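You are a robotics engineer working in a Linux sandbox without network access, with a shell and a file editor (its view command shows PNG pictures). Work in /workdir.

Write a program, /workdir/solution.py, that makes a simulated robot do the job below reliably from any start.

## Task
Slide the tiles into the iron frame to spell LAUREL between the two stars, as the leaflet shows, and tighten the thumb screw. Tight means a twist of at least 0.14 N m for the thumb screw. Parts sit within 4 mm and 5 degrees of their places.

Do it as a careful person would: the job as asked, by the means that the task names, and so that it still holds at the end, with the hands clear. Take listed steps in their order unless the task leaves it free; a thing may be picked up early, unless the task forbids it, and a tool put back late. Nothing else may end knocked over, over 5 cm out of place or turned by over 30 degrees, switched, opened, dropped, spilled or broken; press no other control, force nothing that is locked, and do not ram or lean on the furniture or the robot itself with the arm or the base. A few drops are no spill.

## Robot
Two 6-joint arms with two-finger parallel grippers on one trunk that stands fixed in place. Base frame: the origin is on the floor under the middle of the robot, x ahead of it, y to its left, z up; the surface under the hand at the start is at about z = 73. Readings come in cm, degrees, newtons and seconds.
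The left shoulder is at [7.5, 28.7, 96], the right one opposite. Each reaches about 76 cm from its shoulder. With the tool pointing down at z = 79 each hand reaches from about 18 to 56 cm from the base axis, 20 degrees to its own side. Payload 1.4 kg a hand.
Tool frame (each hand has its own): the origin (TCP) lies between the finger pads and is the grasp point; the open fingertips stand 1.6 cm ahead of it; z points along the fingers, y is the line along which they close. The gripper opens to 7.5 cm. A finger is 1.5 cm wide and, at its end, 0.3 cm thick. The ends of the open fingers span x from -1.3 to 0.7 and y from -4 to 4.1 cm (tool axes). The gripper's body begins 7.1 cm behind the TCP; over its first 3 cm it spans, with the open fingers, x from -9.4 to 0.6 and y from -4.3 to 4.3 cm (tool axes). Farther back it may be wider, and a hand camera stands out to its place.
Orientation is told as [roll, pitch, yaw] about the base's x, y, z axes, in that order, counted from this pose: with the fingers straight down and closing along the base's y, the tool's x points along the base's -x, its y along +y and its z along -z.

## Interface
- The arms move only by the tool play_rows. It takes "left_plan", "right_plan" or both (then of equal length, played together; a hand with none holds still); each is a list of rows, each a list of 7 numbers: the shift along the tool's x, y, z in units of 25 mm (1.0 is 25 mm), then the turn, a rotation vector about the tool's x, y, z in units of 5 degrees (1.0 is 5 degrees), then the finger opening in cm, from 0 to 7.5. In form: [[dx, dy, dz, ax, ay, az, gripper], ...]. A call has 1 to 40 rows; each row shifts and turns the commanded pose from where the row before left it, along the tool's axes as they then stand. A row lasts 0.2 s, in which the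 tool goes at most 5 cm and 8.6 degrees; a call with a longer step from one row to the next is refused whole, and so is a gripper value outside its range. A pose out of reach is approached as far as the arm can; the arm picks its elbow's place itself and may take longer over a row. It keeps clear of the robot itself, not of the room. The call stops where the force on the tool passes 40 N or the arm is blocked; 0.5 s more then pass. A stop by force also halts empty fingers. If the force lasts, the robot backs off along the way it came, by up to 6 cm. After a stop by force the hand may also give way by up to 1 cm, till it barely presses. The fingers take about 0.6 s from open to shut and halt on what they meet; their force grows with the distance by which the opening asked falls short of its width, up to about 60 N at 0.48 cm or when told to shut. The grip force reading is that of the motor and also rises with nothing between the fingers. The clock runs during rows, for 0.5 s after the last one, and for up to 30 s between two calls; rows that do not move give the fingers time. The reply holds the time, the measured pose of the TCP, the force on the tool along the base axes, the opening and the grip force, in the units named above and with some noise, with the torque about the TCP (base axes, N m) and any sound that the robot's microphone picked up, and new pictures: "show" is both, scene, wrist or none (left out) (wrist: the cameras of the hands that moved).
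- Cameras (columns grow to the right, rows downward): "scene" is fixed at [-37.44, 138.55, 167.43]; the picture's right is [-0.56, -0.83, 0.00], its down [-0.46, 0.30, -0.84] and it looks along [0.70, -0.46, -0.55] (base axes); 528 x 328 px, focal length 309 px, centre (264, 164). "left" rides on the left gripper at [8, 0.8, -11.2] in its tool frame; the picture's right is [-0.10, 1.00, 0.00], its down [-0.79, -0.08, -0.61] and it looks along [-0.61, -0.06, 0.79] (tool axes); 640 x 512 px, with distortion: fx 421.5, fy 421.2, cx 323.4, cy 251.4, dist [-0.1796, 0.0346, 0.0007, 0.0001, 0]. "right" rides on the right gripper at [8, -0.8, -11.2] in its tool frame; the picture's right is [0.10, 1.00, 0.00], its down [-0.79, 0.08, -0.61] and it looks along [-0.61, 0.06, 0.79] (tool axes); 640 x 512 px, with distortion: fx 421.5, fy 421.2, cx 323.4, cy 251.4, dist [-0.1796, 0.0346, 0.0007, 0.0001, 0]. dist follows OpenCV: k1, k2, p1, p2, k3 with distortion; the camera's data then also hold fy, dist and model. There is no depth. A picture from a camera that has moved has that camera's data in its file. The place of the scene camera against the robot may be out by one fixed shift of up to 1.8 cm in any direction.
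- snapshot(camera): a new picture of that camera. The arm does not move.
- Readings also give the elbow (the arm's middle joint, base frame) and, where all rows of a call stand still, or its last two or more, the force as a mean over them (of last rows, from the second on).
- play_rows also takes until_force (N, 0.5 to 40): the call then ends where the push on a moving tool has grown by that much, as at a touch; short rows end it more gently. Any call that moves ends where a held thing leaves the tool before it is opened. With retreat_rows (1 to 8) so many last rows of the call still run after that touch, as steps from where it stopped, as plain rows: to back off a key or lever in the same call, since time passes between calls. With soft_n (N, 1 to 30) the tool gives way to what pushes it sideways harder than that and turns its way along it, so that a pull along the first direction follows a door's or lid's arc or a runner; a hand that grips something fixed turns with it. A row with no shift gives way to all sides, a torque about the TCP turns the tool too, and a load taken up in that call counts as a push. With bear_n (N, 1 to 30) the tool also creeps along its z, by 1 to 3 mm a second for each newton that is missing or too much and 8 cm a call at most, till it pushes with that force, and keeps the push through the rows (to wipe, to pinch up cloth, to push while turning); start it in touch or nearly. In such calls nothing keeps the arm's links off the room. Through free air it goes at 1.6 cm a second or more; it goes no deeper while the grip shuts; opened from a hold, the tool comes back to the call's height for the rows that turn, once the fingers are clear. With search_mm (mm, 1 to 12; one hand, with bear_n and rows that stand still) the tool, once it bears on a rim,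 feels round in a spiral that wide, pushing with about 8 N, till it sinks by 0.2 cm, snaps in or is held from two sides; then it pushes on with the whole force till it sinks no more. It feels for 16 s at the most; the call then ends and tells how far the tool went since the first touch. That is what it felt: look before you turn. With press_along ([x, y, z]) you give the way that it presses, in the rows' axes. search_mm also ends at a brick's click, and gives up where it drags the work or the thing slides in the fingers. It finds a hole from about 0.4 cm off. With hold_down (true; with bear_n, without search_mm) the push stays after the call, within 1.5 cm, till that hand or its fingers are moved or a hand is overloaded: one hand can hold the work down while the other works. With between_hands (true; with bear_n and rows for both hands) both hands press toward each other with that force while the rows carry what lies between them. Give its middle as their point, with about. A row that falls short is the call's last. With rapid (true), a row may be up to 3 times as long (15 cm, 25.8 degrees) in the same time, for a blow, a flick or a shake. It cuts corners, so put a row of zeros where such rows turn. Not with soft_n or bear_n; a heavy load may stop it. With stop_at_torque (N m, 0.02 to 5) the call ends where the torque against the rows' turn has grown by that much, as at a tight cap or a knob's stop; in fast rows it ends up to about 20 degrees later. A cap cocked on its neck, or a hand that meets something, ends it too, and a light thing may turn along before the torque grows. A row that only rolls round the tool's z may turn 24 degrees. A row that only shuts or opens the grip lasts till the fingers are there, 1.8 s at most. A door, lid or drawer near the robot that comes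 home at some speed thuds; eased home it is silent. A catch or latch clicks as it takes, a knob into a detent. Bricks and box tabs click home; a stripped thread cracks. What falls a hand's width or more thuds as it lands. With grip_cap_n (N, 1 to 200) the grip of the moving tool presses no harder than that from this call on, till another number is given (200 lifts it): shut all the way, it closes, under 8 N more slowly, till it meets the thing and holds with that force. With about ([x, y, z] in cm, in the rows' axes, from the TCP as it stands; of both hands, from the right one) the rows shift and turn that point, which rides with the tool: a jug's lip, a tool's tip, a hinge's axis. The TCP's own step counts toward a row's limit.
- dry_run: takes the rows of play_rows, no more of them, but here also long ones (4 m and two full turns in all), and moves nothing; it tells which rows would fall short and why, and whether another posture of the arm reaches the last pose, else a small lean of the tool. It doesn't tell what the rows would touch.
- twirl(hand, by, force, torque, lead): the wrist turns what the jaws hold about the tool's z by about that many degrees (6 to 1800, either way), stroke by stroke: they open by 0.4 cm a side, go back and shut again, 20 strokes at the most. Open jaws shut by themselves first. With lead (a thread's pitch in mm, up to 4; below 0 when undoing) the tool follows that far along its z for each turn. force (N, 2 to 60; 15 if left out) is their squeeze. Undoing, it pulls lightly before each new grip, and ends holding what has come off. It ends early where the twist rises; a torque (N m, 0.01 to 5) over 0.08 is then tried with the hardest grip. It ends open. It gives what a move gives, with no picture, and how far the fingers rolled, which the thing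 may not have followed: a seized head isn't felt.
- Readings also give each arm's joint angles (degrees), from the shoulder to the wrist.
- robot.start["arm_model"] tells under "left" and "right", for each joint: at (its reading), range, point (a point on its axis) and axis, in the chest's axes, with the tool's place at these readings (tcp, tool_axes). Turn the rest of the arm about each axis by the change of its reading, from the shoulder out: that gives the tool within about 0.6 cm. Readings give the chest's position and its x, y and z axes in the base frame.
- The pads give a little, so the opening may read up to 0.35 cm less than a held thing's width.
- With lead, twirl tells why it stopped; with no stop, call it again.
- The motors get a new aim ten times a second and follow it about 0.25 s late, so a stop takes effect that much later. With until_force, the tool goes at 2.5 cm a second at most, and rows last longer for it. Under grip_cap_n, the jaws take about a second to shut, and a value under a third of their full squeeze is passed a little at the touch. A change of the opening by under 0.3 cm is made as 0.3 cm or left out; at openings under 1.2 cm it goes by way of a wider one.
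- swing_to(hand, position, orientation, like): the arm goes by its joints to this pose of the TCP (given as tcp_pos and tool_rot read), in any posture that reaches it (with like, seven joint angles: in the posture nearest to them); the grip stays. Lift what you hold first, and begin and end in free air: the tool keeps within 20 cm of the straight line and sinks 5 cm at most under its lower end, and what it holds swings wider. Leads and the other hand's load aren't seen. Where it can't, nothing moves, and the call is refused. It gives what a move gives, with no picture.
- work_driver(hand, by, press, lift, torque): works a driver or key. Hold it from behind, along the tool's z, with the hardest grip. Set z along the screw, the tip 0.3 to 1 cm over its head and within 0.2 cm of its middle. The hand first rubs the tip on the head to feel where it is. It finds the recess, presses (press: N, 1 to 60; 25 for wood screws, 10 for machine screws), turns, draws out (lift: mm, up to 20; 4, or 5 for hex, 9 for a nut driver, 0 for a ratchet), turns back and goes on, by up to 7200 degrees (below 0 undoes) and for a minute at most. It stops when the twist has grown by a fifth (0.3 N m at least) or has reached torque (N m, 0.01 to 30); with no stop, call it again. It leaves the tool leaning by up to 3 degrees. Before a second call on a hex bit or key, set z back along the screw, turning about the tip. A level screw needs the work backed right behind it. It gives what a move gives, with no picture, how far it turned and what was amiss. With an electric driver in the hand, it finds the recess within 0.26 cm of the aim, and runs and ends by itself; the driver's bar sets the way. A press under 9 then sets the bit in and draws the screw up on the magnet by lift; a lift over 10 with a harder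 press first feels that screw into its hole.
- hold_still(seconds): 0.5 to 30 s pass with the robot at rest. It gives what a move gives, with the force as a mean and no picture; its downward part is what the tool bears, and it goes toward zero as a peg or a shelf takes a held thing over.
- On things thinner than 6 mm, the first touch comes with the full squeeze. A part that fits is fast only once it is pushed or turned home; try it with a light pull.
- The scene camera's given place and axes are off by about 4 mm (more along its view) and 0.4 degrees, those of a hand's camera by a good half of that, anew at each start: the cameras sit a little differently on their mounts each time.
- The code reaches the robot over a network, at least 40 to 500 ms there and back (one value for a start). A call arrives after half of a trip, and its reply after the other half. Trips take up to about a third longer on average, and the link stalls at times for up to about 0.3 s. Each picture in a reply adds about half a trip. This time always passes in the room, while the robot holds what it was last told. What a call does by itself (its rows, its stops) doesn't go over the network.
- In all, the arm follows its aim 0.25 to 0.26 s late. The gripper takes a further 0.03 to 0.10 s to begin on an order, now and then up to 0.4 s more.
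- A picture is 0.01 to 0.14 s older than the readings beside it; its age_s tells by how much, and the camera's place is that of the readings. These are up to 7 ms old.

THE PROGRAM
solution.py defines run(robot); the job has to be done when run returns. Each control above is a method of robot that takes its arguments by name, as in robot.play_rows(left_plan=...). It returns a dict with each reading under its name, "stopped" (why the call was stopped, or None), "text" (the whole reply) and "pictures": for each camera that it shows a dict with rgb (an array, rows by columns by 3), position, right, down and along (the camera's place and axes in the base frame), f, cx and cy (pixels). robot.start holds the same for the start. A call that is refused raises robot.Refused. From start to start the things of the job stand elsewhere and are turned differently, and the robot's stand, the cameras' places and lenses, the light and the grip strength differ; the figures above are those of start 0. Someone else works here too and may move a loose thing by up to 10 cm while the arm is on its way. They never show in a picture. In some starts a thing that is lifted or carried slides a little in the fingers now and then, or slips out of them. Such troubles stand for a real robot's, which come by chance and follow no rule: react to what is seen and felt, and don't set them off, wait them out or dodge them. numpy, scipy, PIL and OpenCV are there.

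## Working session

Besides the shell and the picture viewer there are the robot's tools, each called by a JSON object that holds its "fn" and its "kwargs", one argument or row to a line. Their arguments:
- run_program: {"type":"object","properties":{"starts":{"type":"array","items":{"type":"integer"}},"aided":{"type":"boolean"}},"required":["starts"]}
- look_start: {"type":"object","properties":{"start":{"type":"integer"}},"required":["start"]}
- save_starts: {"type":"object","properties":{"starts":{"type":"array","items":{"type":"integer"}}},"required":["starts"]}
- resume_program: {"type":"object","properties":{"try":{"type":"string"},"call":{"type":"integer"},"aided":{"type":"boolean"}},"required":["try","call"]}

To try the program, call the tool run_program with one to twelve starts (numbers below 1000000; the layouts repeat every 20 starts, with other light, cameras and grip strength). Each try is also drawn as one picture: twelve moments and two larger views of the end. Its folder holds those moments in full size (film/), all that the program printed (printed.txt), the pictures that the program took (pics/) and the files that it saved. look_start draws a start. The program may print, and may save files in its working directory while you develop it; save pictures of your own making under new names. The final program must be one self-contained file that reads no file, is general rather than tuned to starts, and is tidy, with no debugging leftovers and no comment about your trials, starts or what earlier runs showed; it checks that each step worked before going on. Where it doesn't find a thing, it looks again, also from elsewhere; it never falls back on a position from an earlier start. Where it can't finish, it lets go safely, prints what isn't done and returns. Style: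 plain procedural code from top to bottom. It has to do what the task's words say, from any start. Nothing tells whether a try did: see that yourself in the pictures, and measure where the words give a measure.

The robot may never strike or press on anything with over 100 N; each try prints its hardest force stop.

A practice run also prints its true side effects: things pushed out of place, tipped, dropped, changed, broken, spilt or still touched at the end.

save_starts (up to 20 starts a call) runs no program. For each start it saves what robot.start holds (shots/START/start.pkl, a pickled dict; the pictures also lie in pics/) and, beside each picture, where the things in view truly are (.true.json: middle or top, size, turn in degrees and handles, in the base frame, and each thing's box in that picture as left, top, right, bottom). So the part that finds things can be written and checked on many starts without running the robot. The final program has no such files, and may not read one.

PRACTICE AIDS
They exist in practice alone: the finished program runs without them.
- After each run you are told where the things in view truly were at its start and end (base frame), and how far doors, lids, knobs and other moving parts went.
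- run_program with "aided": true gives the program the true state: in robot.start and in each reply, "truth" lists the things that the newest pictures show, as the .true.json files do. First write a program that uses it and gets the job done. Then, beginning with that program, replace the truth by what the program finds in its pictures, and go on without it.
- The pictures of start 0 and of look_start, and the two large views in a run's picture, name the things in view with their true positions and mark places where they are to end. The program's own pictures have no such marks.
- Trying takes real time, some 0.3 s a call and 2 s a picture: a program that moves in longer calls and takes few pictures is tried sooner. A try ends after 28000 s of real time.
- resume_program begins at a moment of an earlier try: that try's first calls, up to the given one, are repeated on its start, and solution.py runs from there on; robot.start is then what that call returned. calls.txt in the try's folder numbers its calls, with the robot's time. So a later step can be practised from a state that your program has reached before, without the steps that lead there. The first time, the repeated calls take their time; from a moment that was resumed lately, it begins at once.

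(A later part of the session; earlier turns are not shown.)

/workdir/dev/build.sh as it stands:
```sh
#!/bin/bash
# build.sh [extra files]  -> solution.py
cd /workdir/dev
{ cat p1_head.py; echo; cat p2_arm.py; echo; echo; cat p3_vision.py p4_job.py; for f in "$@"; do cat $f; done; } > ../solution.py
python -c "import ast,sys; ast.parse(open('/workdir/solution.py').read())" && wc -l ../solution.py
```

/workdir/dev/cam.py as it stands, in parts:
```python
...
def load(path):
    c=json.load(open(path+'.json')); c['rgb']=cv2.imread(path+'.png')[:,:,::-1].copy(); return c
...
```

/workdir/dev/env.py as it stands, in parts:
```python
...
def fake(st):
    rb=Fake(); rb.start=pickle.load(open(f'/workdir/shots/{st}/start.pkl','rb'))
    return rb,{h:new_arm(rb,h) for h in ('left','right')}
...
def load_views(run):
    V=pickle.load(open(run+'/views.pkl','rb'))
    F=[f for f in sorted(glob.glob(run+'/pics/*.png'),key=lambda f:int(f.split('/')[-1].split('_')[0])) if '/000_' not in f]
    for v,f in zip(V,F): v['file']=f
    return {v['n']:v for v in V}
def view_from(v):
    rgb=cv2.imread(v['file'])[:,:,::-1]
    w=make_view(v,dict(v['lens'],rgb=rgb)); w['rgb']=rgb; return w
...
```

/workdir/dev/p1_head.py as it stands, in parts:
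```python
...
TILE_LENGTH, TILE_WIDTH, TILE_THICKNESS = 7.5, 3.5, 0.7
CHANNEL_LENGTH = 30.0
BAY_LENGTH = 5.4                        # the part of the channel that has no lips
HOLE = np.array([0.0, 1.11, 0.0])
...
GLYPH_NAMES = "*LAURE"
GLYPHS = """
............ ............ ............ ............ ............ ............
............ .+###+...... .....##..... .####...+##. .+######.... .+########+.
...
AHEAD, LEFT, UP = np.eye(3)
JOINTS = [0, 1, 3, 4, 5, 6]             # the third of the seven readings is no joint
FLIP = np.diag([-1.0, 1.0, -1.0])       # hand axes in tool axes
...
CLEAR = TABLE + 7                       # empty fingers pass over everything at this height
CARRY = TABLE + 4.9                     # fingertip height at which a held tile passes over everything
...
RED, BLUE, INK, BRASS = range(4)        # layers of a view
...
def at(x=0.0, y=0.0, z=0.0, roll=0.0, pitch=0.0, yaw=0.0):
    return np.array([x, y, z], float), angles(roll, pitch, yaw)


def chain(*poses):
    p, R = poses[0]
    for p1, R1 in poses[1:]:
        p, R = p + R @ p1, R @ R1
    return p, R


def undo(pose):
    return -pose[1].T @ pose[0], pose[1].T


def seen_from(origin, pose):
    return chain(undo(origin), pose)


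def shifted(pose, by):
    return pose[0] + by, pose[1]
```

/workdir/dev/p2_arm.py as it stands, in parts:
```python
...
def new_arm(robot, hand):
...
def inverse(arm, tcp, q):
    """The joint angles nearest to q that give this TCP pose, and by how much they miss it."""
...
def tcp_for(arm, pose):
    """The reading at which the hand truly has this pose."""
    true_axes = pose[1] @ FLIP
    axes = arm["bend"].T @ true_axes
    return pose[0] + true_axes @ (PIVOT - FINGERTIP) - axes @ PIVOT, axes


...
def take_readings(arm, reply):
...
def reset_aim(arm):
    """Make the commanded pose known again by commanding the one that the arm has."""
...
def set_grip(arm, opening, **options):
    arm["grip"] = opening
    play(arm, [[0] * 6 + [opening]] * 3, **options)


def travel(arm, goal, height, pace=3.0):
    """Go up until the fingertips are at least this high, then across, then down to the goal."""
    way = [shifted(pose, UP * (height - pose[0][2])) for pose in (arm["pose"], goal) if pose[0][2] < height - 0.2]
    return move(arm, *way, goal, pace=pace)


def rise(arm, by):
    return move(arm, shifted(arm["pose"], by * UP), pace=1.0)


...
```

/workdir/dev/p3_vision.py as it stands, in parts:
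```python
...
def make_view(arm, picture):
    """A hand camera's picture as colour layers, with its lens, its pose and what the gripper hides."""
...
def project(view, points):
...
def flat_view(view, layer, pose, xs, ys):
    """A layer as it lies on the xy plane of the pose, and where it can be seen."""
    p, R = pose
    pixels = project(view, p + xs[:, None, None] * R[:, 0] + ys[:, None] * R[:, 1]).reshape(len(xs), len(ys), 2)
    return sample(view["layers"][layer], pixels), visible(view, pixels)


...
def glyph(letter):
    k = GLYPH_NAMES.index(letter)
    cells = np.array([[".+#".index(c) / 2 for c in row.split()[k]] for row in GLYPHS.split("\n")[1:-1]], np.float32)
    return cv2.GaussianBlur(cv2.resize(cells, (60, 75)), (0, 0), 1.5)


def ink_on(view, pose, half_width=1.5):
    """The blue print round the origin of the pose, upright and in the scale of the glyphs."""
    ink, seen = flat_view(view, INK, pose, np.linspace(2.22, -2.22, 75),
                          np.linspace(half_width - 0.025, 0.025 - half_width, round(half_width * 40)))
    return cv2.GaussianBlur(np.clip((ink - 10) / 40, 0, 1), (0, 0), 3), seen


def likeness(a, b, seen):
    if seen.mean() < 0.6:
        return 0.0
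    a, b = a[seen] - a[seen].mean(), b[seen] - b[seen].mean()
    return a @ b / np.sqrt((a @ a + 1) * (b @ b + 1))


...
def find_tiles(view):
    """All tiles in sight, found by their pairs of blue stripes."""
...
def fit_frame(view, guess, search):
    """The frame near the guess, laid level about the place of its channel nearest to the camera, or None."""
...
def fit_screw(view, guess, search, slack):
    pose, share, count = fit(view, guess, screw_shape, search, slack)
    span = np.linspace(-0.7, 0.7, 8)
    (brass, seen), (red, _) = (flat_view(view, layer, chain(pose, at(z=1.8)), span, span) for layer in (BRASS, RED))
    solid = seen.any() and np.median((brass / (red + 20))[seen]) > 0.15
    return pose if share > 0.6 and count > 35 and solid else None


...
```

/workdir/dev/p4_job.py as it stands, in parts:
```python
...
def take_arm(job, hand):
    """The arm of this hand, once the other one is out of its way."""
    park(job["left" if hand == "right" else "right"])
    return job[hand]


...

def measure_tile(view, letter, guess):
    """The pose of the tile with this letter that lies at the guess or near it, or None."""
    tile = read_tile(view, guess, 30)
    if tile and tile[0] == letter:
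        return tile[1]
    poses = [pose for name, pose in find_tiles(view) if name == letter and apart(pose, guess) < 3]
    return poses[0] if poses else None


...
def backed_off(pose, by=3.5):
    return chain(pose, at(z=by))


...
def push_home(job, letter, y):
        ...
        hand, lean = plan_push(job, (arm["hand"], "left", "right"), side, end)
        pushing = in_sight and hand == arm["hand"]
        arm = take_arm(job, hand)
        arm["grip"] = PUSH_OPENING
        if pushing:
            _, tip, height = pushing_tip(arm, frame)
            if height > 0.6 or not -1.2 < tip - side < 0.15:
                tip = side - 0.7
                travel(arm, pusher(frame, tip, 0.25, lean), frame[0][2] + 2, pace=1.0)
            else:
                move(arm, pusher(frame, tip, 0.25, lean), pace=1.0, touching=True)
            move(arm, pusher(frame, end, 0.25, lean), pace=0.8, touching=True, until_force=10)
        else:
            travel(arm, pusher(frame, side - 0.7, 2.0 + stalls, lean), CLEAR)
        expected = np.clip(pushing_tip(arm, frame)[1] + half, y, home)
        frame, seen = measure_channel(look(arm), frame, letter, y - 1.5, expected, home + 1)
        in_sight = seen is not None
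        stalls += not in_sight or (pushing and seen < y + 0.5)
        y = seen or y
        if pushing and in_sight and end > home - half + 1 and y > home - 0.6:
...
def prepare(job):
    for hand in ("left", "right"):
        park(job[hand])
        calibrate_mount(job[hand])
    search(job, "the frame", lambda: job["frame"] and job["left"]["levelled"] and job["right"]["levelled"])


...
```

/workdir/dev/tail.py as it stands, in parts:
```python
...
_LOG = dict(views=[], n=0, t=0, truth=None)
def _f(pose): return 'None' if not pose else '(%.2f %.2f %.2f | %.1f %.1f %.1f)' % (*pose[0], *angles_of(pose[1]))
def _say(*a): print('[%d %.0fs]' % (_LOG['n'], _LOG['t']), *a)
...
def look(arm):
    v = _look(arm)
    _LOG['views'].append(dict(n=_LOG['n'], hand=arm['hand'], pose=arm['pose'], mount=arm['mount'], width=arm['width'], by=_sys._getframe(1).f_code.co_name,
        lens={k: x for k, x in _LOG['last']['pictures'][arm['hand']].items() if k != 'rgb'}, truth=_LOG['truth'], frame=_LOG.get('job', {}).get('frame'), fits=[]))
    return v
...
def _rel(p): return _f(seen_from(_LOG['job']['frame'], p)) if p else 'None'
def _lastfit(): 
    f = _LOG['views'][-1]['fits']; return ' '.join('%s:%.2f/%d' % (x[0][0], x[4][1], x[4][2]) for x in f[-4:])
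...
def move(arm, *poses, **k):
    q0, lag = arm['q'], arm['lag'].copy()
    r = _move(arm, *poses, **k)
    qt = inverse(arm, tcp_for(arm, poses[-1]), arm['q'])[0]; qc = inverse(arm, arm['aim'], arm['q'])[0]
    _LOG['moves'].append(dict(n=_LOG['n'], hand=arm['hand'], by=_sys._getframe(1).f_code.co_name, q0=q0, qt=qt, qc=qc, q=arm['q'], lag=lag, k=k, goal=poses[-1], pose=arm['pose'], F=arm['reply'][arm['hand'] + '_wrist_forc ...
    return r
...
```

```bash
cd /workdir; cat > /tmp/t2.py <<'E'
exec(open('/workdir/dev/env.py').read())
ims=[]
for run in ('012_start1','012_start0'):
    V=load_views('/workdir/runs/'+run)
    seenE=0
    for n,v in V.items():
        if v['by'] in('pick_tile','seat_tile','measure_channel','push_home'):
            f=[f for f in v['fits'] if f[0]=='tile_shape']
            if not f: continue
            pose,share,count=f[0][4]; w=view_from(v)
            ink,seen=ink_on(w,pose)
            sc=sorted([(round(float(likeness(ink, glyph(l)[::way, ::way], seen)),2), l, way) for l in GLYPH_NAMES for way in ((1,) if l=='*' else (1,-1))],reverse=True)
            if sc[0][0]-sc[1][0]<0.12 or sc[0][0]<0.8:
                print(run,n,v['by'],'%.2f %d seen %.2f'%(share,count,seen.mean()),sc[:3])
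                if len(ims)<10: ims.append(np.vstack([ink*seen+0.3*~seen,glyph(sc[0][1])]))
cv2.imwrite('/tmp/m.png',cv2.resize(np.hstack(ims)*255,None,fx=2,fy=2))
E
python /tmp/t2.py; grep -v "hover_over\|pick_tile\|seat_tile" runs/012_start1/printed.txt | cut -c1-200 | sed 's/measure_tile //' | head -70
```

```text
012_start1 61 pick_tile 0.92 119 seen 1.00 [(0.92, 'L', 1), (0.81, 'E', 1), (0.62, 'U', 1)]
012_start1 72 pick_tile 0.96 125 seen 1.00 [(0.92, 'L', 1), (0.81, 'E', 1), (0.62, 'U', 1)]
012_start1 74 pick_tile 0.98 127 seen 1.00 [(0.91, 'L', 1), (0.8, 'E', 1), (0.61, 'U', 1)]
012_start1 77 pick_tile 0.95 88 seen 0.99 [(0.89, 'L', 1), (0.78, 'E', 1), (0.58, 'U', 1)]
012_start1 79 seat_tile 0.93 85 seen 0.99 [(0.89, 'L', 1), (0.78, 'E', 1), (0.57, 'U', 1)]
012_start1 81 seat_tile 0.97 88 seen 0.99 [(0.89, 'L', 1), (0.78, 'E', 1), (0.59, 'U', 1)]
012_start1 84 seat_tile 0.98 127 seen 1.00 [(0.93, 'L', 1), (0.82, 'E', 1), (0.63, 'U', 1)]
012_start1 87 push_home 0.91 98 seen 1.00 [(0.95, 'L', 1), (0.84, 'E', 1), (0.66, 'U', 1)]
012_start1 192 pick_tile 0.93 121 seen 1.00 [(0.89, 'L', 1), (0.88, 'E', 1), (0.6, 'U', 1)]
012_start1 200 pick_tile 0.93 121 seen 1.00 [(0.91, 'L', 1), (0.9, 'E', 1), (0.61, 'U', 1)]
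012_start1 208 pick_tile 0.95 124 seen 1.00 [(0.9, 'L', 1), (0.9, 'E', 1), (0.61, 'U', 1)]
012_start1 216 pick_tile 0.98 128 seen 1.00 [(0.91, 'E', 1), (0.9, 'L', 1), (0.61, 'U', 1)]
012_start1 224 pick_tile 0.96 125 seen 1.00 [(0.89, 'L', 1), (0.89, 'E', 1), (0.6, 'U', 1)]
012_start1 232 pick_tile 0.97 126 seen 1.00 [(0.9, 'L', 1), (0.89, 'E', 1), (0.6, 'U', 1)]
012_start1 240 pick_tile 0.90 117 seen 1.00 [(0.9, 'L', 1), (0.89, 'E', 1), (0.6, 'U', 1)]
012_start1 248 pick_tile 0.99 129 seen 1.00 [(0.9, 'L', 1), (0.89, 'E', 1), (0.61, 'U', 1)]
012_start0 63 pick_tile 0.95 124 seen 1.00 [(0.9, 'L', 1), (0.79, 'E', 1), (0.61, 'U', 1)]
012_start0 66 pick_tile 0.93 86 seen 0.99 [(0.88, 'L', 1), (0.78, 'E', 1), (0.59, 'U', 1)]
012_start0 68 seat_tile 0.96 86 seen 0.99 [(0.87, 'L', 1), (0.76, 'E', 1), (0.57, 'U', 1)]
012_start0 70 seat_tile 0.96 87 seen 0.99 [(0.88, 'L', 1), (0.78, 'E', 1), (0.6, 'U', 1)]
012_start0 73 seat_tile 0.98 128 seen 1.00 [(0.88, 'L', 1), (0.78, 'E', 1), (0.59, 'U', 1)]
012_start0 76 push_home 0.88 98 seen 1.00 [(0.94, 'L', 1), (0.83, 'E', 1), (0.65, 'U', 1)]
012_start0 181 pick_tile 0.96 125 seen 1.00 [(0.9, 'L', 1), (0.88, 'E', 1), (0.61, 'U', 1)]
012_start0 191 pick_tile 0.95 123 seen 1.00 [(0.9, 'L', 1), (0.88, 'E', 1), (0.62, 'U', 1)]
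012_start0 201 pick_tile 0.96 125 seen 1.00 [(0.91, 'L', 1), (0.89, 'E', 1), (0.62, 'U', 1)]
012_start0 211 pick_tile 0.97 126 seen 1.00 [(0.89, 'L', 1), (0.88, 'E', 1), (0.61, 'U', 1)]
012_start0 221 pick_tile 0.93 121 seen 1.00 [(0.89, 'L', 1), (0.86, 'E', 1), (0.59, 'U', 1)]
012_start0 231 pick_tile 0.96 125 seen 1.00 [(0.9, 'L', 1), (0.88, 'E', 1), (0.6, 'U', 1)]
012_start0 239 pick_tile 0.96 125 seen 1.00 [(0.9, 'L', 1), (0.88, 'E', 1), (0.61, 'U', 1)]
012_start0 249 pick_tile 0.93 121 seen 1.00 [(0.9, 'L', 1), (0.88, 'E', 1), (0.61, 'U', 1)]
[4 4s] calibrate_mount True [-7.46  0.64 12.81]
[6 6s] calibrate_mount True [-7.14 -0.94 12.44]
[8 9s] scan left bend [1.3 0.6 0. ] tiles U(45.2 39.4 75.8 179) *(45.3 32.4 75.9 0) L(55.9 39.6 76.0 -178) R(57.0 -10.2 76.1 -1) frame None screw [ 66.14 -14.38  74.49]
[11 14s] scan right bend [-0.7  -3.26  0.  ] tiles U(45.2 39.4 75.8 179) *(45.3 32.4 75.9 0) L(55.9 39.6 76.0 -178) R(57.0 -10.2 76.1 -1) E(46.3 -17.9 76.6 3) L(46.5 -10.8 76.3 -3) A(56.8 -18.0 77.0 1
[23 39s] insert_tile * -> False
[43 72s] push_home * hand-in-tile (-1.15 0.31 0.40 | 16.7 -21.4 0.1) in-frame (-0.04 9.87 0.62 | -0.0 -0.7 0.3) w 4.40 F [-2.0, -3.2, 0.4] f:0.79/184 t:0.89/98
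[43 72s] measure_channel right y 9.78 exp 9.82 tip [-0.91  7.98  0.5 ] frame (47.46 -4.45 75.46 | 0.0 0.0 -0.2) f:0.79/184 t:0.89/98
[46 78s] push_home * hand-in-tile (-1.27 0.29 0.29 | 17.5 -27.5 0.4) in-frame (-0.07 16.44 0.69 | -0.4 -0.7 -0.6) w 4.40 F [-1.1, -2.7, 0.3] f:0.71/142 t:0.84/91
[46 78s] measure_channel right y 16.47 exp 16.31 tip [-0.99 14.69  0.41] frame (47.64 -4.57 75.53 | 0.0 0.0 0.4) f:0.71/142 t:0.84/91
[49 87s] push_home * hand-in-tile (-0.31 -0.36 2.35 | 17.9 -22.2 -0.1) in-frame (-0.80 16.19 0.13 | -1.2 -0.0 0.7) w 4.51 F [-1.2, 1.8, 1.7] f:0.67/142 t:0.88/114
[49 87s] measure_channel left y 16.56 exp 16.47 tip [-0.16 14.1   2.46] frame (47.55 -4.89 74.98 | 0.0 0.0 2.6) f:0.67/142 t:0.88/114
[52 94s] push_home * hand-in-tile (-1.47 0.39 0.17 | 17.6 -22.4 -0.1) in-frame (-0.69 22.64 0.19 | -0.6 -0.3 3.2) w 4.51 F [1.5, -1.9, 0.0] f:0.80/113 t:0.89/100
[52 94s] measure_channel left y 22.87 exp 22.98 tip [-1.2  21.09  0.25] frame (47.89 -4.75 75.03 | 0.0 0.0 2.3) f:0.80/113 t:0.89/100
[55 99s] push_home * hand-in-tile (-1.25 0.40 0.12 | 15.9 -22.0 0.9) in-frame (-0.70 28.65 0.20 | -0.4 -0.5 2.0) w 4.51 F [1.7, -2.7, 0.1] f:0.76/90 t:0.88/96
[55 99s] measure_channel left y 28.36 exp 28.25 tip [-1.   26.61  0.25] frame (48.14 -4.22 75.05 | 0.0 0.0 2.3) f:0.76/90 t:0.88/96
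[56 101s] insert_tile * -> True
[63 115s] REPLY play_rows stopped in row 5 (right hand): the held thing left the tool; the commanded pose is now the measured one 
[64 116s] LOST L w 0.0
[68 121s] scan right bend [ 0.01 -2.36 -0.02] tiles U(45.2 39.4 75.8 179) L(55.9 39.6 76.0 -178) E(46.3 -17.9 76.6 3) A(56.8 -18.0 77.0 1) L(45.7 -10.8 76.4 -4) R(56.3 -10.9 76.6 -3) frame (47.58 -4.5
[68 121s] insert_tile L -> False
[87 148s] push_home L hand-in-tile (-1.13 0.30 0.44 | 17.0 -21.8 0.8) in-frame (-0.06 10.71 0.64 | -0.1 -0.2 -0.9) w 4.40 F [-3.2, -3.1, 1.3] f:0.78/177 t:0.91/98
[87 148s] measure_channel right y 10.51 exp 10.67 tip [-0.9   8.72  0.54] frame (47.34 -4.45 75.38 | 0.0 0.0 -0.3) f:0.78/177 t:0.91/98
[90 155s] push_home L hand-in-tile None in-frame None w 4.40 F [-2.1, -2.2, 0.9] f:0.71/122 t:0.69/75
[90 155s] measure_channel right y 18.7 exp 18.23 tip [-0.83 16.93  0.37] frame (47.66 -4.88 75.45 | 0.0 0.0 1.0) f:0.71/122 t:0.69/75
[93 165s] push_home L hand-in-tile (-0.37 -0.29 2.29 | 18.2 -22.2 1.1) in-frame (-0.72 18.31 0.24 | -1.1 -0.1 0.2) w 4.51 F [-0.7, 0.4, 1.2] f:0.63/126 t:0.92/120
[93 165s] measure_channel left y 18.59 exp 18.70 tip [-0.2  16.2   2.39] frame (47.73 -4.90 74.98 | 0.0 0.0 2.8) f:0.63/126 t:0.92/120
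[96 172s] push_home L hand-in-tile (-1.07 0.39 0.15 | 16.7 -23.0 1.4) in-frame (-0.58 25.15 0.29 | -0.8 -0.5 1.9) w 4.51 F [1.4, -2.7, 0.6] f:0.79/102 t:0.86/95
[96 172s] measure_channel left y 25.05 exp 24.75 tip [-0.79 23.3   0.28] frame (48.01 -4.54 75.03 | 0.0 0.0 2.3) f:0.79/102 t:0.86/95
[97 174s] insert_tile L -> True
[119 208s] push_home A hand-in-tile (-0.95 0.33 0.27 | 17.0 -22.2 -0.3) in-frame (-0.03 9.74 0.60 | -0.2 -0.1 0.4) w 4.42 F [-2.1, -1.5, -0.5] f:0.78/175 t:0.88/99
[119 208s] measure_channel right y 9.62 exp 9.70 tip [-0.71  7.84  0.38] frame (47.37 -4.48 75.32 | 0.0 0.0 -0.3) f:0.78/175 t:0.88/99
[122 213s] push_home A hand-in-tile (-1.06 0.31 0.31 | 17.5 -28.0 -0.3) in-frame (-0.03 16.23 0.65 | -0.4 -0.1 -0.1) w 4.42 F [-1.2, -2.3, 0.6] f:0.73/147 t:0.87/94
[122 213s] measure_channel right y 16.23 exp 16.08 tip [-0.79 14.45  0.43] frame (47.55 -4.59 75.37 | 0.0 0.0 0.3) f:0.73/147 t:0.87/94
[125 223s] push_home A hand-in-tile (-0.26 -0.35 2.43 | 18.3 -22.8 -0.7) in-frame (-0.64 16.06 0.32 | -1.1 0.1 1.2) w 4.51 F [-0.5, -0.5, 0.9] f:0.86/169 t:0.89/116
[125 223s] measure_channel left y 16.17 exp 16.23 tip [-0.03 13.72  2.53] frame (47.24 -4.69 75.04 | 0.0 0.0 1.4) f:0.86/169 t:0.89/116
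[128 230s] push_home A hand-in-tile (-1.11 0.45 0.11 | 16.3 -22.6 -0.3) in-frame (-0.51 21.52 0.31 | -0.9 -0.3 1.9) w 4.51 F [0.5, -2.7, 0.2] f:0.81/116 t:0.91/99
[128 230s] measure_channel left y 21.64 exp 21.25 tip [-0.91 19.93  0.25] frame (47.95 -4.69 75.03 | 0.0 0.0 2.5) f:0.81/116 t:0.91/99
[129 231s] insert_tile A -> True
[141 257s] insert_tile U -> False
[161 295s] push_home U hand-in-tile (-1.03 0.32 0.36 | 16.8 -22.0 -0.3) in-frame (-0.16 11.32 0.67 | 0.0 -0.0 0.2) w 4.40 F [-1.8, -1.4, 0.1] f:0.74/168 t:0.88/98
[161 295s] measure_channel right y 11.11 exp 11.29 tip [-0.8   9.33  0.47] frame (47.35 -4.41 75.37 | 0.0 0.0 -0.3) f:0.74/168 t:0.88/98
[164 302s] push_home U hand-in-tile None in-frame None w 4.42 F [-3.5, -7.4, 1.6] f:0.72/132 t:0.62/68
[164 302s] measure_channel right y 18.0 exp 17.75 tip [-0.67 16.13  0.35] frame (47.79 -4.51 75.19 | 0.0 0.0 0.8) f:0.72/132 t:0.62/68
[165 303s] insert_tile U -> True
[184 331s] push_home R hand-in-tile (-0.99 0.31 0.14 | 17.0 -22.4 -0.4) in-frame (-0.15 9.51 0.64 | -0.1 -0.1 0.3) w 4.40 F [-3.6, -3.7, 1.0] f:0.83/183 t:0.87/99
[184 331s] measure_channel right y 9.29 exp 9.45 tip [-0.76  7.48  0.24] frame (47.32 -4.47 75.33 | 0.0 0.0 -0.3) f:0.83/183 t:0.87/99
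[187 337s] push_home R hand-in-tile (-0.90 0.37 0.01 | 14.7 -27.9 -0.2) in-frame (-0.14 14.53 0.64 | -0.2 -0.1 0.4) w 4.42 F [-2.5, -4.4, 1.8] f:0.79/165 t:0.86/96
[187 337s] measure_channel right y 14.25 exp 14.25 tip [-0.65 12.48  0.22] frame (47.46 -4.41 75.33 | 0.0 0.0 0.1) f:0.79/165 t:0.86/96
[188 338s] insert_tile R -> True
[192 346s] LOST E w 5.5
[196 352s] scan right bend [-0.18 -2.11 -0.01] tiles L(55.9 39.6 76.0 -178) E(45.7 -17.7 76.2 2) frame (47.44 -4.47 75.27 | 0.0 0.0 -0.7) screw [ 65.47 -14.31  74.54]
[196 352s] insert_tile E -> False
[200 358s] LOST E w 5.5
[204 363s] scan right bend [-0.18 -2.11 -0.01] tiles L(55.9 39.6 76.0 -178) E(45.7 -17.7 76.3 3) frame (47.38 -4.44 75.31 | 0.0 0.0 -0.6) screw [ 65.75 -14.23  74.32]
[204 363s] insert_tile E -> False
[208 369s] LOST E w 5.5
[212 375s] scan right bend [-0.21 -2.13 -0.01] tiles L(55.9 39.6 76.0 -178) E(45.7 -17.7 76.3 2) frame (47.42 -4.46 75.35 | 0.0 0.0 -0.7) screw [ 65.63 -14.26  74.49]
[212 375s] insert_tile E -> False
[216 381s] LOST E w 5.5
[220 387s] scan right bend [-0.17 -2.12 -0.01] tiles L(55.9 39.6 76.0 -178) E(45.8 -17.8 76.2 2) frame (47.49 -4.55 75.28 | 0.0 0.0 -0.8) screw [ 65.83 -14.39  74.31]
[220 387s] insert_tile E -> False
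[224 393s] LOST E w 5.5
[228 399s] scan right bend [-0.16 -2.13 -0.01] tiles L(55.9 39.6 76.0 -178) E(45.7 -17.7 76.2 3) frame (47.40 -4.48 75.31 | 0.0 0.0 -0.7) screw [ 65.67 -14.27  74.4 ]
[228 399s] insert_tile E -> False
[232 405s] LOST E w 5.5
[236 411s] scan right bend [-0.15 -2.2  -0.01] tiles L(55.9 39.6 76.0 -178) E(45.8 -17.7 76.2 3) frame (47.45 -4.42 75.34 | 0.0 0.0 -0.6) screw [ 65.58 -14.24  74.56]
[236 411s] insert_tile E -> False
[240 417s] LOST E w 5.5
[244 423s] scan right bend [-0.2  -2.18 -0.01] tiles L(55.9 39.6 76.0 -178) E(45.8 -17.7 76.2 2) frame (47.42 -4.47 75.36 | 0.0 0.0 -0.7) screw [ 65.62 -14.28  74.5 ]
[244 423s] insert_tile E -> False[ WARN:0@1.859] global loadsave.cpp:1063 imwrite_ Unsupported depth image for selected encoder is fallbacked to CV_8U.
```

View /tmp/m.png

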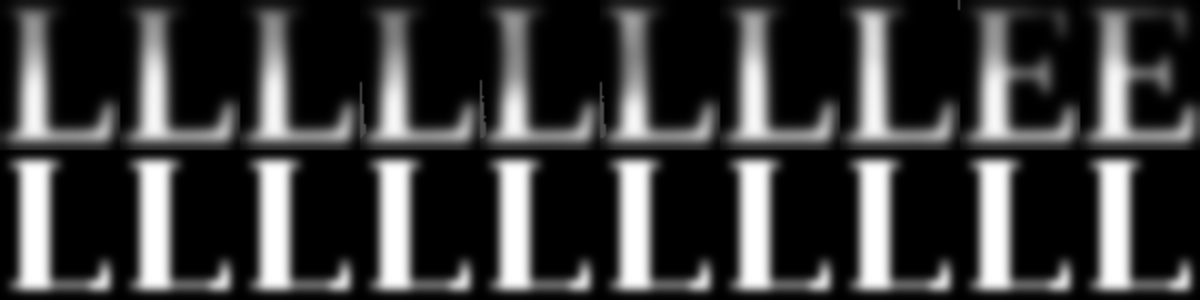

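```bash
cd /workdir; cat > /tmp/t3.py <<'E'
exec(open('/workdir/dev/env.py').read())
V=load_views('/workdir/runs/012_start1')
rows=[]
for n in (190,192,79,90,164,187):
    v=V[n]; w=view_from(v)
    pose=[f for f in v['fits'] if f[0]=='tile_shape'][0][4][0]
    xs,ys=np.linspace(4,-4,240),np.linspace(2.5,-2.5,150)
    p,R=pose
    px=project(w,p+xs[:,None,None]*R[:,0]+ys[:,None]*R[:,1]).reshape(240,150,2).astype(np.float32)
    im=cv2.remap(np.ascontiguousarray(w['rgb'][:,:,::-1]),px,None,cv2.INTER_LINEAR)
    ink=flat_view(w,INK,pose,xs,ys)[0]
    rows.append(np.vstack([im,cv2.cvtColor(np.clip(ink*3+60,0,255).astype(np.uint8),cv2.COLOR_GRAY2BGR)]))
    print(n,[ (im[r,50:62].min(0)[::-1]) for r in (65,120,175)], im[65,100][::-1], im[150,90][::-1])
cv2.imwrite('/tmp/m.png',cv2.resize(np.hstack(rows),None,fx=1.4,fy=1.4))
E
python /tmp/t3.py
```

```text
190 [array([ 46,  67, 128], dtype=uint8), array([ 31,  57, 116], dtype=uint8), array([ 36,  64, 136], dtype=uint8)] [ 61  80 143] [225 220 206]
192 [array([65, 71, 97], dtype=uint8), array([45, 55, 86], dtype=uint8), array([ 40,  62, 117], dtype=uint8)] [67 67 83] [178 173 161]
79 [array([53, 62, 87], dtype=uint8), array([51, 56, 76], dtype=uint8), array([ 37,  58, 111], dtype=uint8)] [176 171 161] [170 164 154]
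90 [array([ 75,  84, 115], dtype=uint8), array([ 74,  82, 110], dtype=uint8), array([68, 75, 98], dtype=uint8)] [199 193 184] [142 136 128]
164 [array([ 75,  83, 105], dtype=uint8), array([75, 76, 93], dtype=uint8), array([ 75,  80, 101], dtype=uint8)] [ 74  84 113] [150 147 139]
187 [array([51, 60, 88], dtype=uint8), array([52, 57, 82], dtype=uint8), array([43, 55, 91], dtype=uint8)] [159 155 147] [53 62 91]
```

View /tmp/m.png

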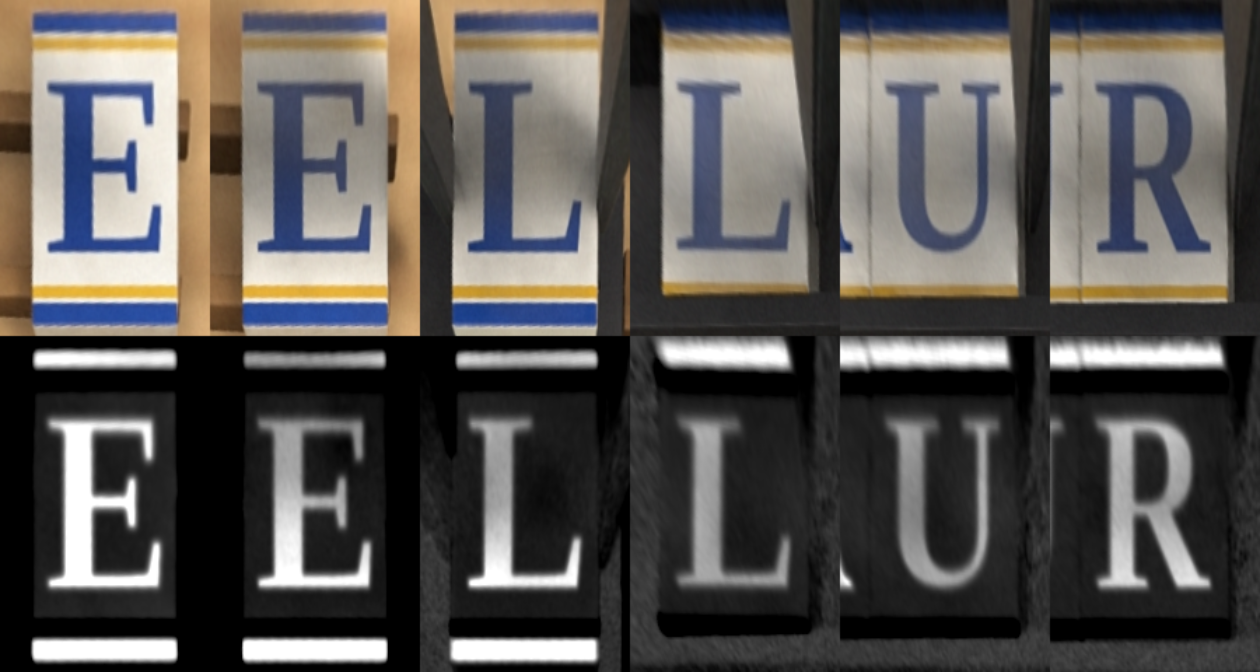

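```bash
cd /workdir; python - <<'E'
s=open('dev/p3_vision.py').read()
a=s.index("def ink_on"); b=s.index("def likeness")
s=s[:a]+'''def ink_on(view, pose, half_width=1.5):
    """The dark strokes round the origin of the pose, upright and in the scale of the glyphs."""
    red, seen = flat_view(view, RED, pose, np.linspace(2.22, -2.22, 75),
                          np.linspace(half_width + 0.175, -half_width - 0.175, round(half_width * 40) + 8))
    white = cv2.morphologyEx(red, cv2.MORPH_CLOSE, np.ones((21, 25)))
    ink = np.clip(((white - red) / (white + 10) - 0.1) / 0.3, 0, 1) * seen
    return cv2.GaussianBlur(ink, (0, 0), 2)[:, 4:-4], seen[:, 4:-4]


'''+s[b:]
open('dev/p3_vision.py','w').write(s)
E
cat > /tmp/t2.py <<'E'
exec(open('/workdir/dev/env.py').read())
from collections import defaultdict
S=defaultdict(list); bad=[]; ex={}
def score(w,pose,tag):
    ink,seen=ink_on(w,pose)
    sc=sorted([(round(float(likeness(ink, glyph(l)[::way, ::way], seen)),2), l, way) for l in GLYPH_NAMES for way in ((1,) if l=='*' else (1,-1))],reverse=True)
    S[sc[0][1]].append((sc[0][0],sc[0][0]-sc[1][0]))
    ex.setdefault(sc[0][1],[]).append((ink[::sc[0][2],::sc[0][2]],seen.mean(),tag))
    if sc[0][0]-sc[1][0]<0.08 or sc[0][0]<0.75: bad.append((tag,'seen %.2f'%seen.mean(),sc[:2]))
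for run in ('012_start1','012_start0','011_start1','008_start0'):
    V=load_views('/workdir/runs/'+run)
    for n,v in V.items():
        w=view_from(v)
        for f in v['fits']:
            if f[0]=='tile_shape' and f[4][1]>=0.7 and f[4][2]>=70: score(w,f[4][0],(run,n,v['by']))
for k,v in S.items():
    v=np.array(v); print(k,len(v),'score',np.percentile(v[:,0],[0,5,50]),'margin',np.percentile(v[:,1],[0,5,50]))
for b in bad[:20]: print(b)
pickle.dump(ex,open('/tmp/ex.pkl','wb'))
cv2.imwrite('/tmp/m.png',cv2.resize((np.vstack([np.hstack([np.mean([e[0] for e in ex[l]],0) for l in GLYPH_NAMES]),np.hstack([glyph(l) for l in GLYPH_NAMES])])*255).astype(np.uint8),None,fx=3,fy=3))
E
python /tmp/t2.py
```

```text
U 38 score [0.02 0.14 0.95] margin [0.   0.01 0.31]
* 114 score [0.01 0.26 0.97] margin [0.01 0.15 0.69]
L 44 score [0.1  0.4  0.94] margin [0.   0.02 0.1 ]
R 26 score [0.35 0.88 0.97] margin [0.05 0.3  0.41]
E 80 score [-0.12  0.94  0.95] margin [0.02 0.13 0.15]
A 31 score [0.36 0.65 0.94] margin [0.22 0.34 0.48]
(('012_start1', 8, 'scan'), 'seen 1.00', [(0.04, '*', 1), (0.01, 'A', -1)])
(('012_start1', 8, 'scan'), 'seen 1.00', [(0.52, 'L', -1), (0.49, 'E', -1)])
(('012_start1', 8, 'scan'), 'seen 1.00', [(-0.12, 'E', 1), (-0.14, 'L', 1)])
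(('012_start1', 8, 'scan'), 'seen 1.00', [(0.15, 'U', -1), (0.13, 'U', 1)])
(('012_start1', 11, 'scan'), 'seen 1.00', [(0.19, 'L', 1), (0.19, 'E', 1)])
(('012_start1', 11, 'scan'), 'seen 1.00', [(0.46, 'L', 1), (0.41, 'E', 1)])
(('012_start1', 11, 'scan'), 'seen 1.00', [(0.36, 'A', -1), (0.14, '*', 1)])
(('012_start1', 26, 'hover_over'), 'seen 1.00', [(0.7, '*', 1), (0.31, 'A', 1)])
(('012_start0', 8, 'scan'), 'seen 1.00', [(0.39, 'L', -1), (0.28, 'U', -1)])
(('012_start0', 8, 'scan'), 'seen 1.00', [(0.01, '*', 1), (-0.0, 'R', -1)])
(('012_start0', 8, 'scan'), 'seen 1.00', [(0.01, '*', 1), (-0.02, 'U', 1)])
(('012_start0', 11, 'scan'), 'seen 1.00', [(0.35, 'R', 1), (0.3, 'E', 1)])
(('012_start0', 11, 'scan'), 'seen 1.00', [(0.22, 'U', 1), (0.22, 'L', 1)])
(('012_start0', 11, 'scan'), 'seen 1.00', [(0.29, '*', 1), (0.15, 'L', 1)])
(('012_start0', 11, 'scan'), 'seen 1.00', [(0.17, '*', 1), (0.02, 'A', 1)])
(('011_start1', 8, 'scan'), 'seen 1.00', [(0.06, '*', 1), (0.01, 'A', -1)])
(('011_start1', 8, 'scan'), 'seen 1.00', [(0.51, 'L', -1), (0.49, 'E', -1)])
(('011_start1', 8, 'scan'), 'seen 1.00', [(-0.1, 'E', 1), (-0.14, 'L', 1)])
(('011_start1', 8, 'scan'), 'seen 1.00', [(0.15, 'U', 1), (0.15, 'U', -1)])
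(('011_start1', 11, 'scan'), 'seen 1.00', [(0.3, 'E', 1), (0.27, 'L', 1)])
```

View /tmp/m.png

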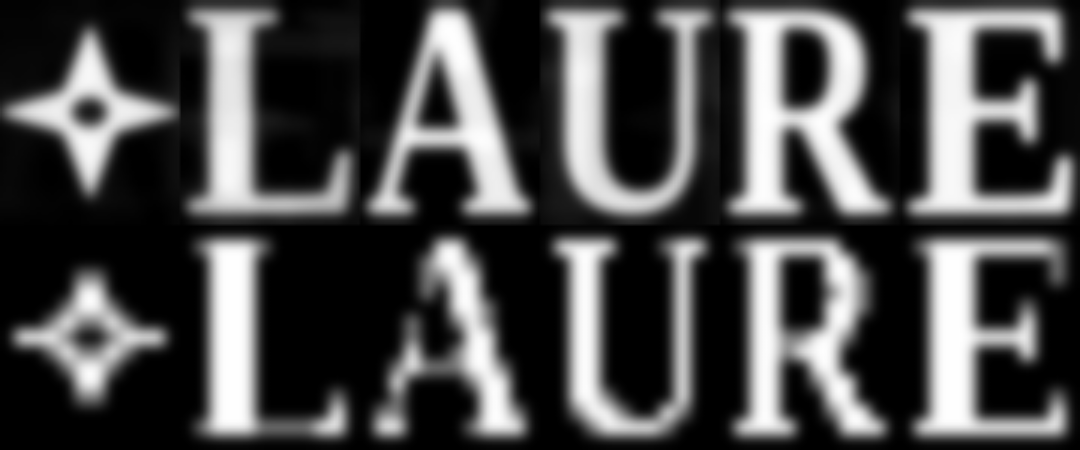

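```bash
cd /workdir; cat > /tmp/t4.py <<'E'
exec(open('/workdir/dev/env.py').read())
ex=pickle.load(open('/tmp/ex.pkl','rb'))
cols=[]
for l in GLYPH_NAMES:
    good=[e[0] for e in ex[l] if e[1]>0.97 and likeness(e[0],glyph(l),np.ones((75,60),bool))>0.85]
    m=np.median(good,0); c=cv2.resize(m,(12,15),interpolation=cv2.INTER_AREA)
    cols.append([''.join('.+#'[int(np.clip(round(v*2.1),0,2))] for v in r) for r in c])
txt='\n'.join(' '.join(c[i] for c in cols) for i in range(15))
print(txt)
s=open('/workdir/dev/p1_head.py').read()
a=s.index('GLYPHS = """\n')+len('GLYPHS = """\n'); b=s.index('\n"""',a)
open('/workdir/dev/p1_head.py','w').write((s[:a]+txt+s[b:]).replace('CHANNEL_LENGTH = 30.0','CHANNEL_LENGTH = 29.85'))
E
python /tmp/t4.py
cat > /tmp/t2.py <<'E'
exec(open('/workdir/dev/env.py').read())
from collections import defaultdict
S=defaultdict(list); bad=[]
def score(w,pose,tag):
    ink,seen=ink_on(w,pose)
    sc=sorted([(round(float(likeness(ink, glyph(l)[::way, ::way], seen)),2), l, way) for l in GLYPH_NAMES for way in ((1,) if l=='*' else (1,-1))],reverse=True)
    S[sc[0][1]].append((sc[0][0],sc[0][0]-sc[1][0]))
    if sc[0][0]-sc[1][0]<0.08 or sc[0][0]<0.75: bad.append((tag,'seen %.2f'%seen.mean(),sc[:2]))
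_fit=fit
def fit(view,guess,shape,*a):
    r=_fit(view,guess,shape,*a)
    if r[1]>=0.7 and r[2]>=70: score(view,r[0],TAG)
    return r
for run in ('012_start1','012_start0','011_start1','008_start0'):
    V=load_views('/workdir/runs/'+run)
    for n,v in V.items():
        w=view_from(v); TAG=(run,n,v['by'])
        if v['by'] in('scan','hover_over'): find_tiles(w)
        else:
            for f in v['fits']:
                if f[0]=='tile_shape': fit(w,f[1],tile_shape,f[2],f[3])
for st in range(20):
    rb,arms=fake(st)
    for h in arms:
        TAG=(st,h); find_tiles(make_view(arms[h],rb.start['pictures'][h]))
for k,v in S.items():
    v=np.array(v); print(k,len(v),'score',np.percentile(v[:,0],[0,5,50]),'margin',np.percentile(v[:,1],[0,5,50]))
for b in bad[:20]: print(b)
E
python /tmp/t2.py
```

```text
............ .+++++...... .....++..... .++++...+++. .++++++..... .+++++++++..
............ .+###++..... ....+##+.... ++###+..+#+. .+######+... ++########+.
.....++..... ..###....... ....+##+.... .+##+....++. .+##+.+##+.. ..###....++.
.....++..... ..###....... ....+###.... .+##+....++. .+##+..##+.. ..###....++.
....+##+.... ..###....... ...+++##+... .+##+....++. .+##+..+#+.. ..###.......
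....+##+.... ..###....... ...+++##+... .+##+....++. .+##+..+#+.. ..###...+...
..++#++#++.. ..###....... ...++.##+... .+##+....++. .+##+.+##+.. ..###+++#...
+####..####+ ..###....... ..++..+##... .+##+....++. .+###+##+... ..#######...
..++#++#++.. ..###....... ..+#+++##+.. .+##+....++. .+##+###.... ..###+.+#...
....+##+.... ..###....... ..+#+++##+.. .+##+....++. .+##++##+... ..###...+...
....+##+.... ..###.....++ ..++...+##.. .+##+....++. .+##+.+##... ..###.....+.
.....++..... ..###.....++ .++....+##+. ..##+...+#.. .+##+.+##+.. ..###.....++
.....++..... .+###....+#+ .++....+##+. ..+##+++#+.. .+##+..+##.. ..###+...+#+
............ ++#########. +##+...+###+ ...+####+... +###++.+##+. ++#########+
............ .++++++++++. .++....++++. .....++..... .++++...+++. .++++++++++.
U 44 score [0.86 0.9  0.94] margin [0.08 0.14 0.35]
* 99 score [0.96 0.97 0.97] margin [0.6  0.65 0.66]
L 56 score [0.95 0.96 0.96] margin [0.13 0.14 0.15]
R 25 score [0.93 0.93 0.94] margin [0.4  0.42 0.46]
E 75 score [0.94 0.95 0.95] margin [0.13 0.15 0.16]
A 27 score [0.94 0.94 0.95] margin [0.5  0.5  0.52]
(('011_start1', 62, 'push_home'), 'seen 1.00', [(0.86, 'U', -1), (0.78, 'L', -1)])
```

```bash
cd /workdir; cat > /tmp/t5.py <<'E'
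exec(open('/workdir/dev/env.py').read())
rb,arms=fake(0); arm=arms['right']
m=arm['model']
for j in JOINTS: print(j,np.round(m['point'][j],1),np.round(m['axis'][j],2),m['at'][j],m['range'][j])
print(np.round(m['tcp'],1))
def q_of(pose):
    q,miss=inverse(arm,tcp_for(arm,pose),np.array([0.0,45,70,45,90,0])); return q,miss
def s(pose):
    q,miss=q_of(pose); return '%3.0f/%3.0f/%4.0f%s'%(q[2],q[3],q[5],'!' if miss>0.05 else ' ')
for c in (1,11):
    print('c',c,'pick (elbow/q4/q6)')
    for lean in (26,32,38):
        print(lean,[s(chain(at(64.4,c-25,74.9,yaw=yaw),at(-0.15,0,1.2,pitch=-lean))) for yaw in (-15,0,15,30)])
    print('hole')
    for lean in (0,5,10,20,32):
        print(lean,' '.join(s(chain(at(46.9,c-14.1,74.7,yaw=yaw),at(-0.5,0,1.4,pitch=-lean))) for yaw in (-90,-60,-30,0,30,60,90,120,150)))
E
python /tmp/t5.py
```

```text
0 [  6.  -30.   -4.1] [0. 0. 1.] -31.58 [-148.0, 173.0]
1 [  7.7 -31.    0. ] [0.52 0.85 0.  ] 5.58 [-88.0, 118.0]
3 [  9.9 -32.4  26.3] [0.52 0.85 0.  ] 103.16 [2.0, 175.0]
4 [ 31.3 -45.6  24.1] [0.52 0.85 0.  ] 71.03 [-88.0, 88.0]
5 [ 34.7 -47.6  16.7] [-0.85  0.52 -0.  ] 90.5 [2.0, 178.0]
6 [ 31.3 -45.6  13.2] [-0.   -0.01 -1.  ] -31.47 [-118.0, 118.0]
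[ 26.9 -45.7   0.1]
c 1 pick (elbow/q4/q6)
26 [' 38/ 46/  20 ', ' 42/ 42/   6 ', ' 41/ 43/  -9 ', ' 36/ 47/ -23 ']
32 [' 57/ 30/  20 ', ' 60/ 26/   6 ', ' 60/ 26/  -9 ', ' 55/ 31/ -23 ']
38 [' 70/ 17/  19 ', ' 73/ 12/   5 ', ' 73/ 13/  -8 ', ' 68/ 18/ -22 ']
hole
0  88/ 46/ 107   79/ 50/  77   70/ 55/  48   64/ 58/  20   63/ 58/  -7   67/ 56/ -34   75/ 52/ -62   84/ 48/ -92   92/ 44/-118!
5  85/ 50/ 109   81/ 49/  79   77/ 49/  50   74/ 49/  21   73/ 49/  -7   75/ 49/ -35   79/ 49/ -64   83/ 49/ -94   87/ 50/-118!
10  82/ 53/ 111   82/ 48/  81   82/ 43/  51   82/ 40/  22   82/ 39/  -7   82/ 41/ -36   82/ 45/ -66   82/ 51/ -96   82/ 56/-118!
20  74/ 62/ 116   84/ 47/  85   92/ 33/  53   97/ 24/  22   99/ 22/  -7   95/ 27/ -37   88/ 40/ -69   79/ 55/-101   70/ 68/-118!
32  61/ 75/ 118!  84/ 48/  90  102/ 21/  55  113/  4/  22  115/  0/  -7  109/ 11/ -38   94/ 34/ -72   73/ 62/-108   49/ 87/-118!
c 11 pick (elbow/q4/q6)
26 ['  3/ 65/  29!', '  2/ 64/  15!', '  9/ 58/   0!', '  2/ 63/ -14!']
32 [' 37/ 42/  29 ', ' 46/ 34/  14 ', ' 49/ 31/   0 ', ' 46/ 34/ -14 ']
38 [' 55/ 27/  28 ', ' 62/ 19/  14 ', ' 65/ 16/   0 ', ' 62/ 19/ -13 ']
hole
0  72/ 54/ 118!  61/ 59/  88   47/ 66/  59   31/ 74/  31   14/ 82/   3!  27/ 76/ -24   44/ 67/ -53   58/ 60/ -81   70/ 55/-112 
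5  67/ 59/ 118!  61/ 59/  90   55/ 60/  60   49/ 61/  32   47/ 61/   3   48/ 61/ -25   53/ 60/ -54   60/ 59/ -83   66/ 59/-114 
10  60/ 65/ 118!  61/ 60/  92   61/ 55/  62   61/ 51/  32   61/ 50/   3   61/ 51/ -26   61/ 54/ -55   61/ 59/ -85   60/ 64/-116 
20  42/ 81/ 118!  58/ 63/  96   71/ 46/  64   79/ 34/  33   82/ 29/   3   80/ 32/ -26   73/ 43/ -57   61/ 59/ -89   46/ 77/-118!
32   4/ 88/ 118!  52/ 70/ 102   79/ 38/  67   95/ 15/  33  101/  6/   3   97/ 12/ -26   84/ 32/ -59   59/ 62/ -94    2/ 88/-118!
```

```bash
cd /workdir; sed -i 's/pusher(frame, tip, 0.25, lean)/pusher(frame, tip, 0.2, lean)/g; s/pusher(frame, end, 0.25, lean)/pusher(frame, end, 0.2, lean)/' dev/p4_job.py
cat > /tmp/x.py <<'E'
def tr(name='thumb screw'):
    return [{k: v for k, v in t.items() if k not in ('box', 'size', 'name')} for t in (_LOG['truth'] or []) if t['name'] == name]
def experiment(robot):
    job = dict(left=new_arm(robot, "left"), right=new_arm(robot, "right"), tiles=[], frame=None, screw=None, placed=0)
    prepare(job)
    arm = take_arm(job, "right")
    screw = at(*job["screw"][0], yaw=10)
    grasp = at(-0.15, 0, 1.2, pitch=-35)
    arm["grip"] = 5
    travel(arm, backed_off(chain(screw, grasp)), CLEAR + 1)
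    def see(guess, search):
        view = look(arm); s = fit_screw(view, guess, search, 1.0)
        _say('screw', _f(s), 'hand-in-screw', _f(s and seen_from(s, arm['pose'])), 'w', arm['width'], _lastfit(), tr())
        return view, s
    screw = at(*see(screw, 30)[1][0], yaw=10)
    move(arm, backed_off(chain(screw, grasp), 1.8), chain(screw, grasp), pace=1.0)
    for _ in range(3):
        screw = at(*(see(screw, 12)[1] or screw)[0], yaw=10)
        miss = arm["pose"][0] - chain(screw, grasp)[0]
        if np.abs(miss).max() < 0.15: break
        move(arm, chain(screw, grasp), pace=1.0, touching=True)
    set_grip(arm, 0, grip_cap_n=30)
    see(screw, 12)
    rise(arm, 3)
    held = seen_from(arm['pose'], see(chain(arm['pose'], undo(grasp)), 12)[1] or chain(arm['pose'], undo(grasp)))
    for h in (2.0, 1.0, 0.4):
        goal = chain(job['frame'], at(*HOLE + h * UP), undo(held))
        travel(arm, goal, CARRY + 1.5 if h > 1.5 else 0, pace=2 if h > 1.5 else 0.8)
        view, s = see(chain(arm['pose'], held), 12)
        job['frame'] = fit_frame(view, job['frame'], 24) or job['frame']
        _say('frame', _f(job['frame']), 'screw in frame', _rel(s), _lastfit())
    move(arm, shifted(goal, -0.5 * UP), pace=0.3, touching=True)
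    view, s = see(chain(arm['pose'], held), 12)
    _say('screw in frame', _rel(s), arm['reply']['right_wrist_force'])
    axis = arm['pose'][1] @ FLIP
    down = axis.T @ -UP
    r = robot.play_rows(right_plan=[[0] * 6 + [0]] * 5, bear_n=4, search_mm=4, press_along=[float(v) for v in down])
    print(r['text'])
    take_readings(arm, r); reset_aim(arm)
    view, s = see(chain(arm['pose'], held), 12)
    _say('screw in frame', _rel(s), arm['reply']['right_wrist_force'])
E
dev/build.sh tail.py /tmp/x.py
```

```text
1089 ../solution.py
```

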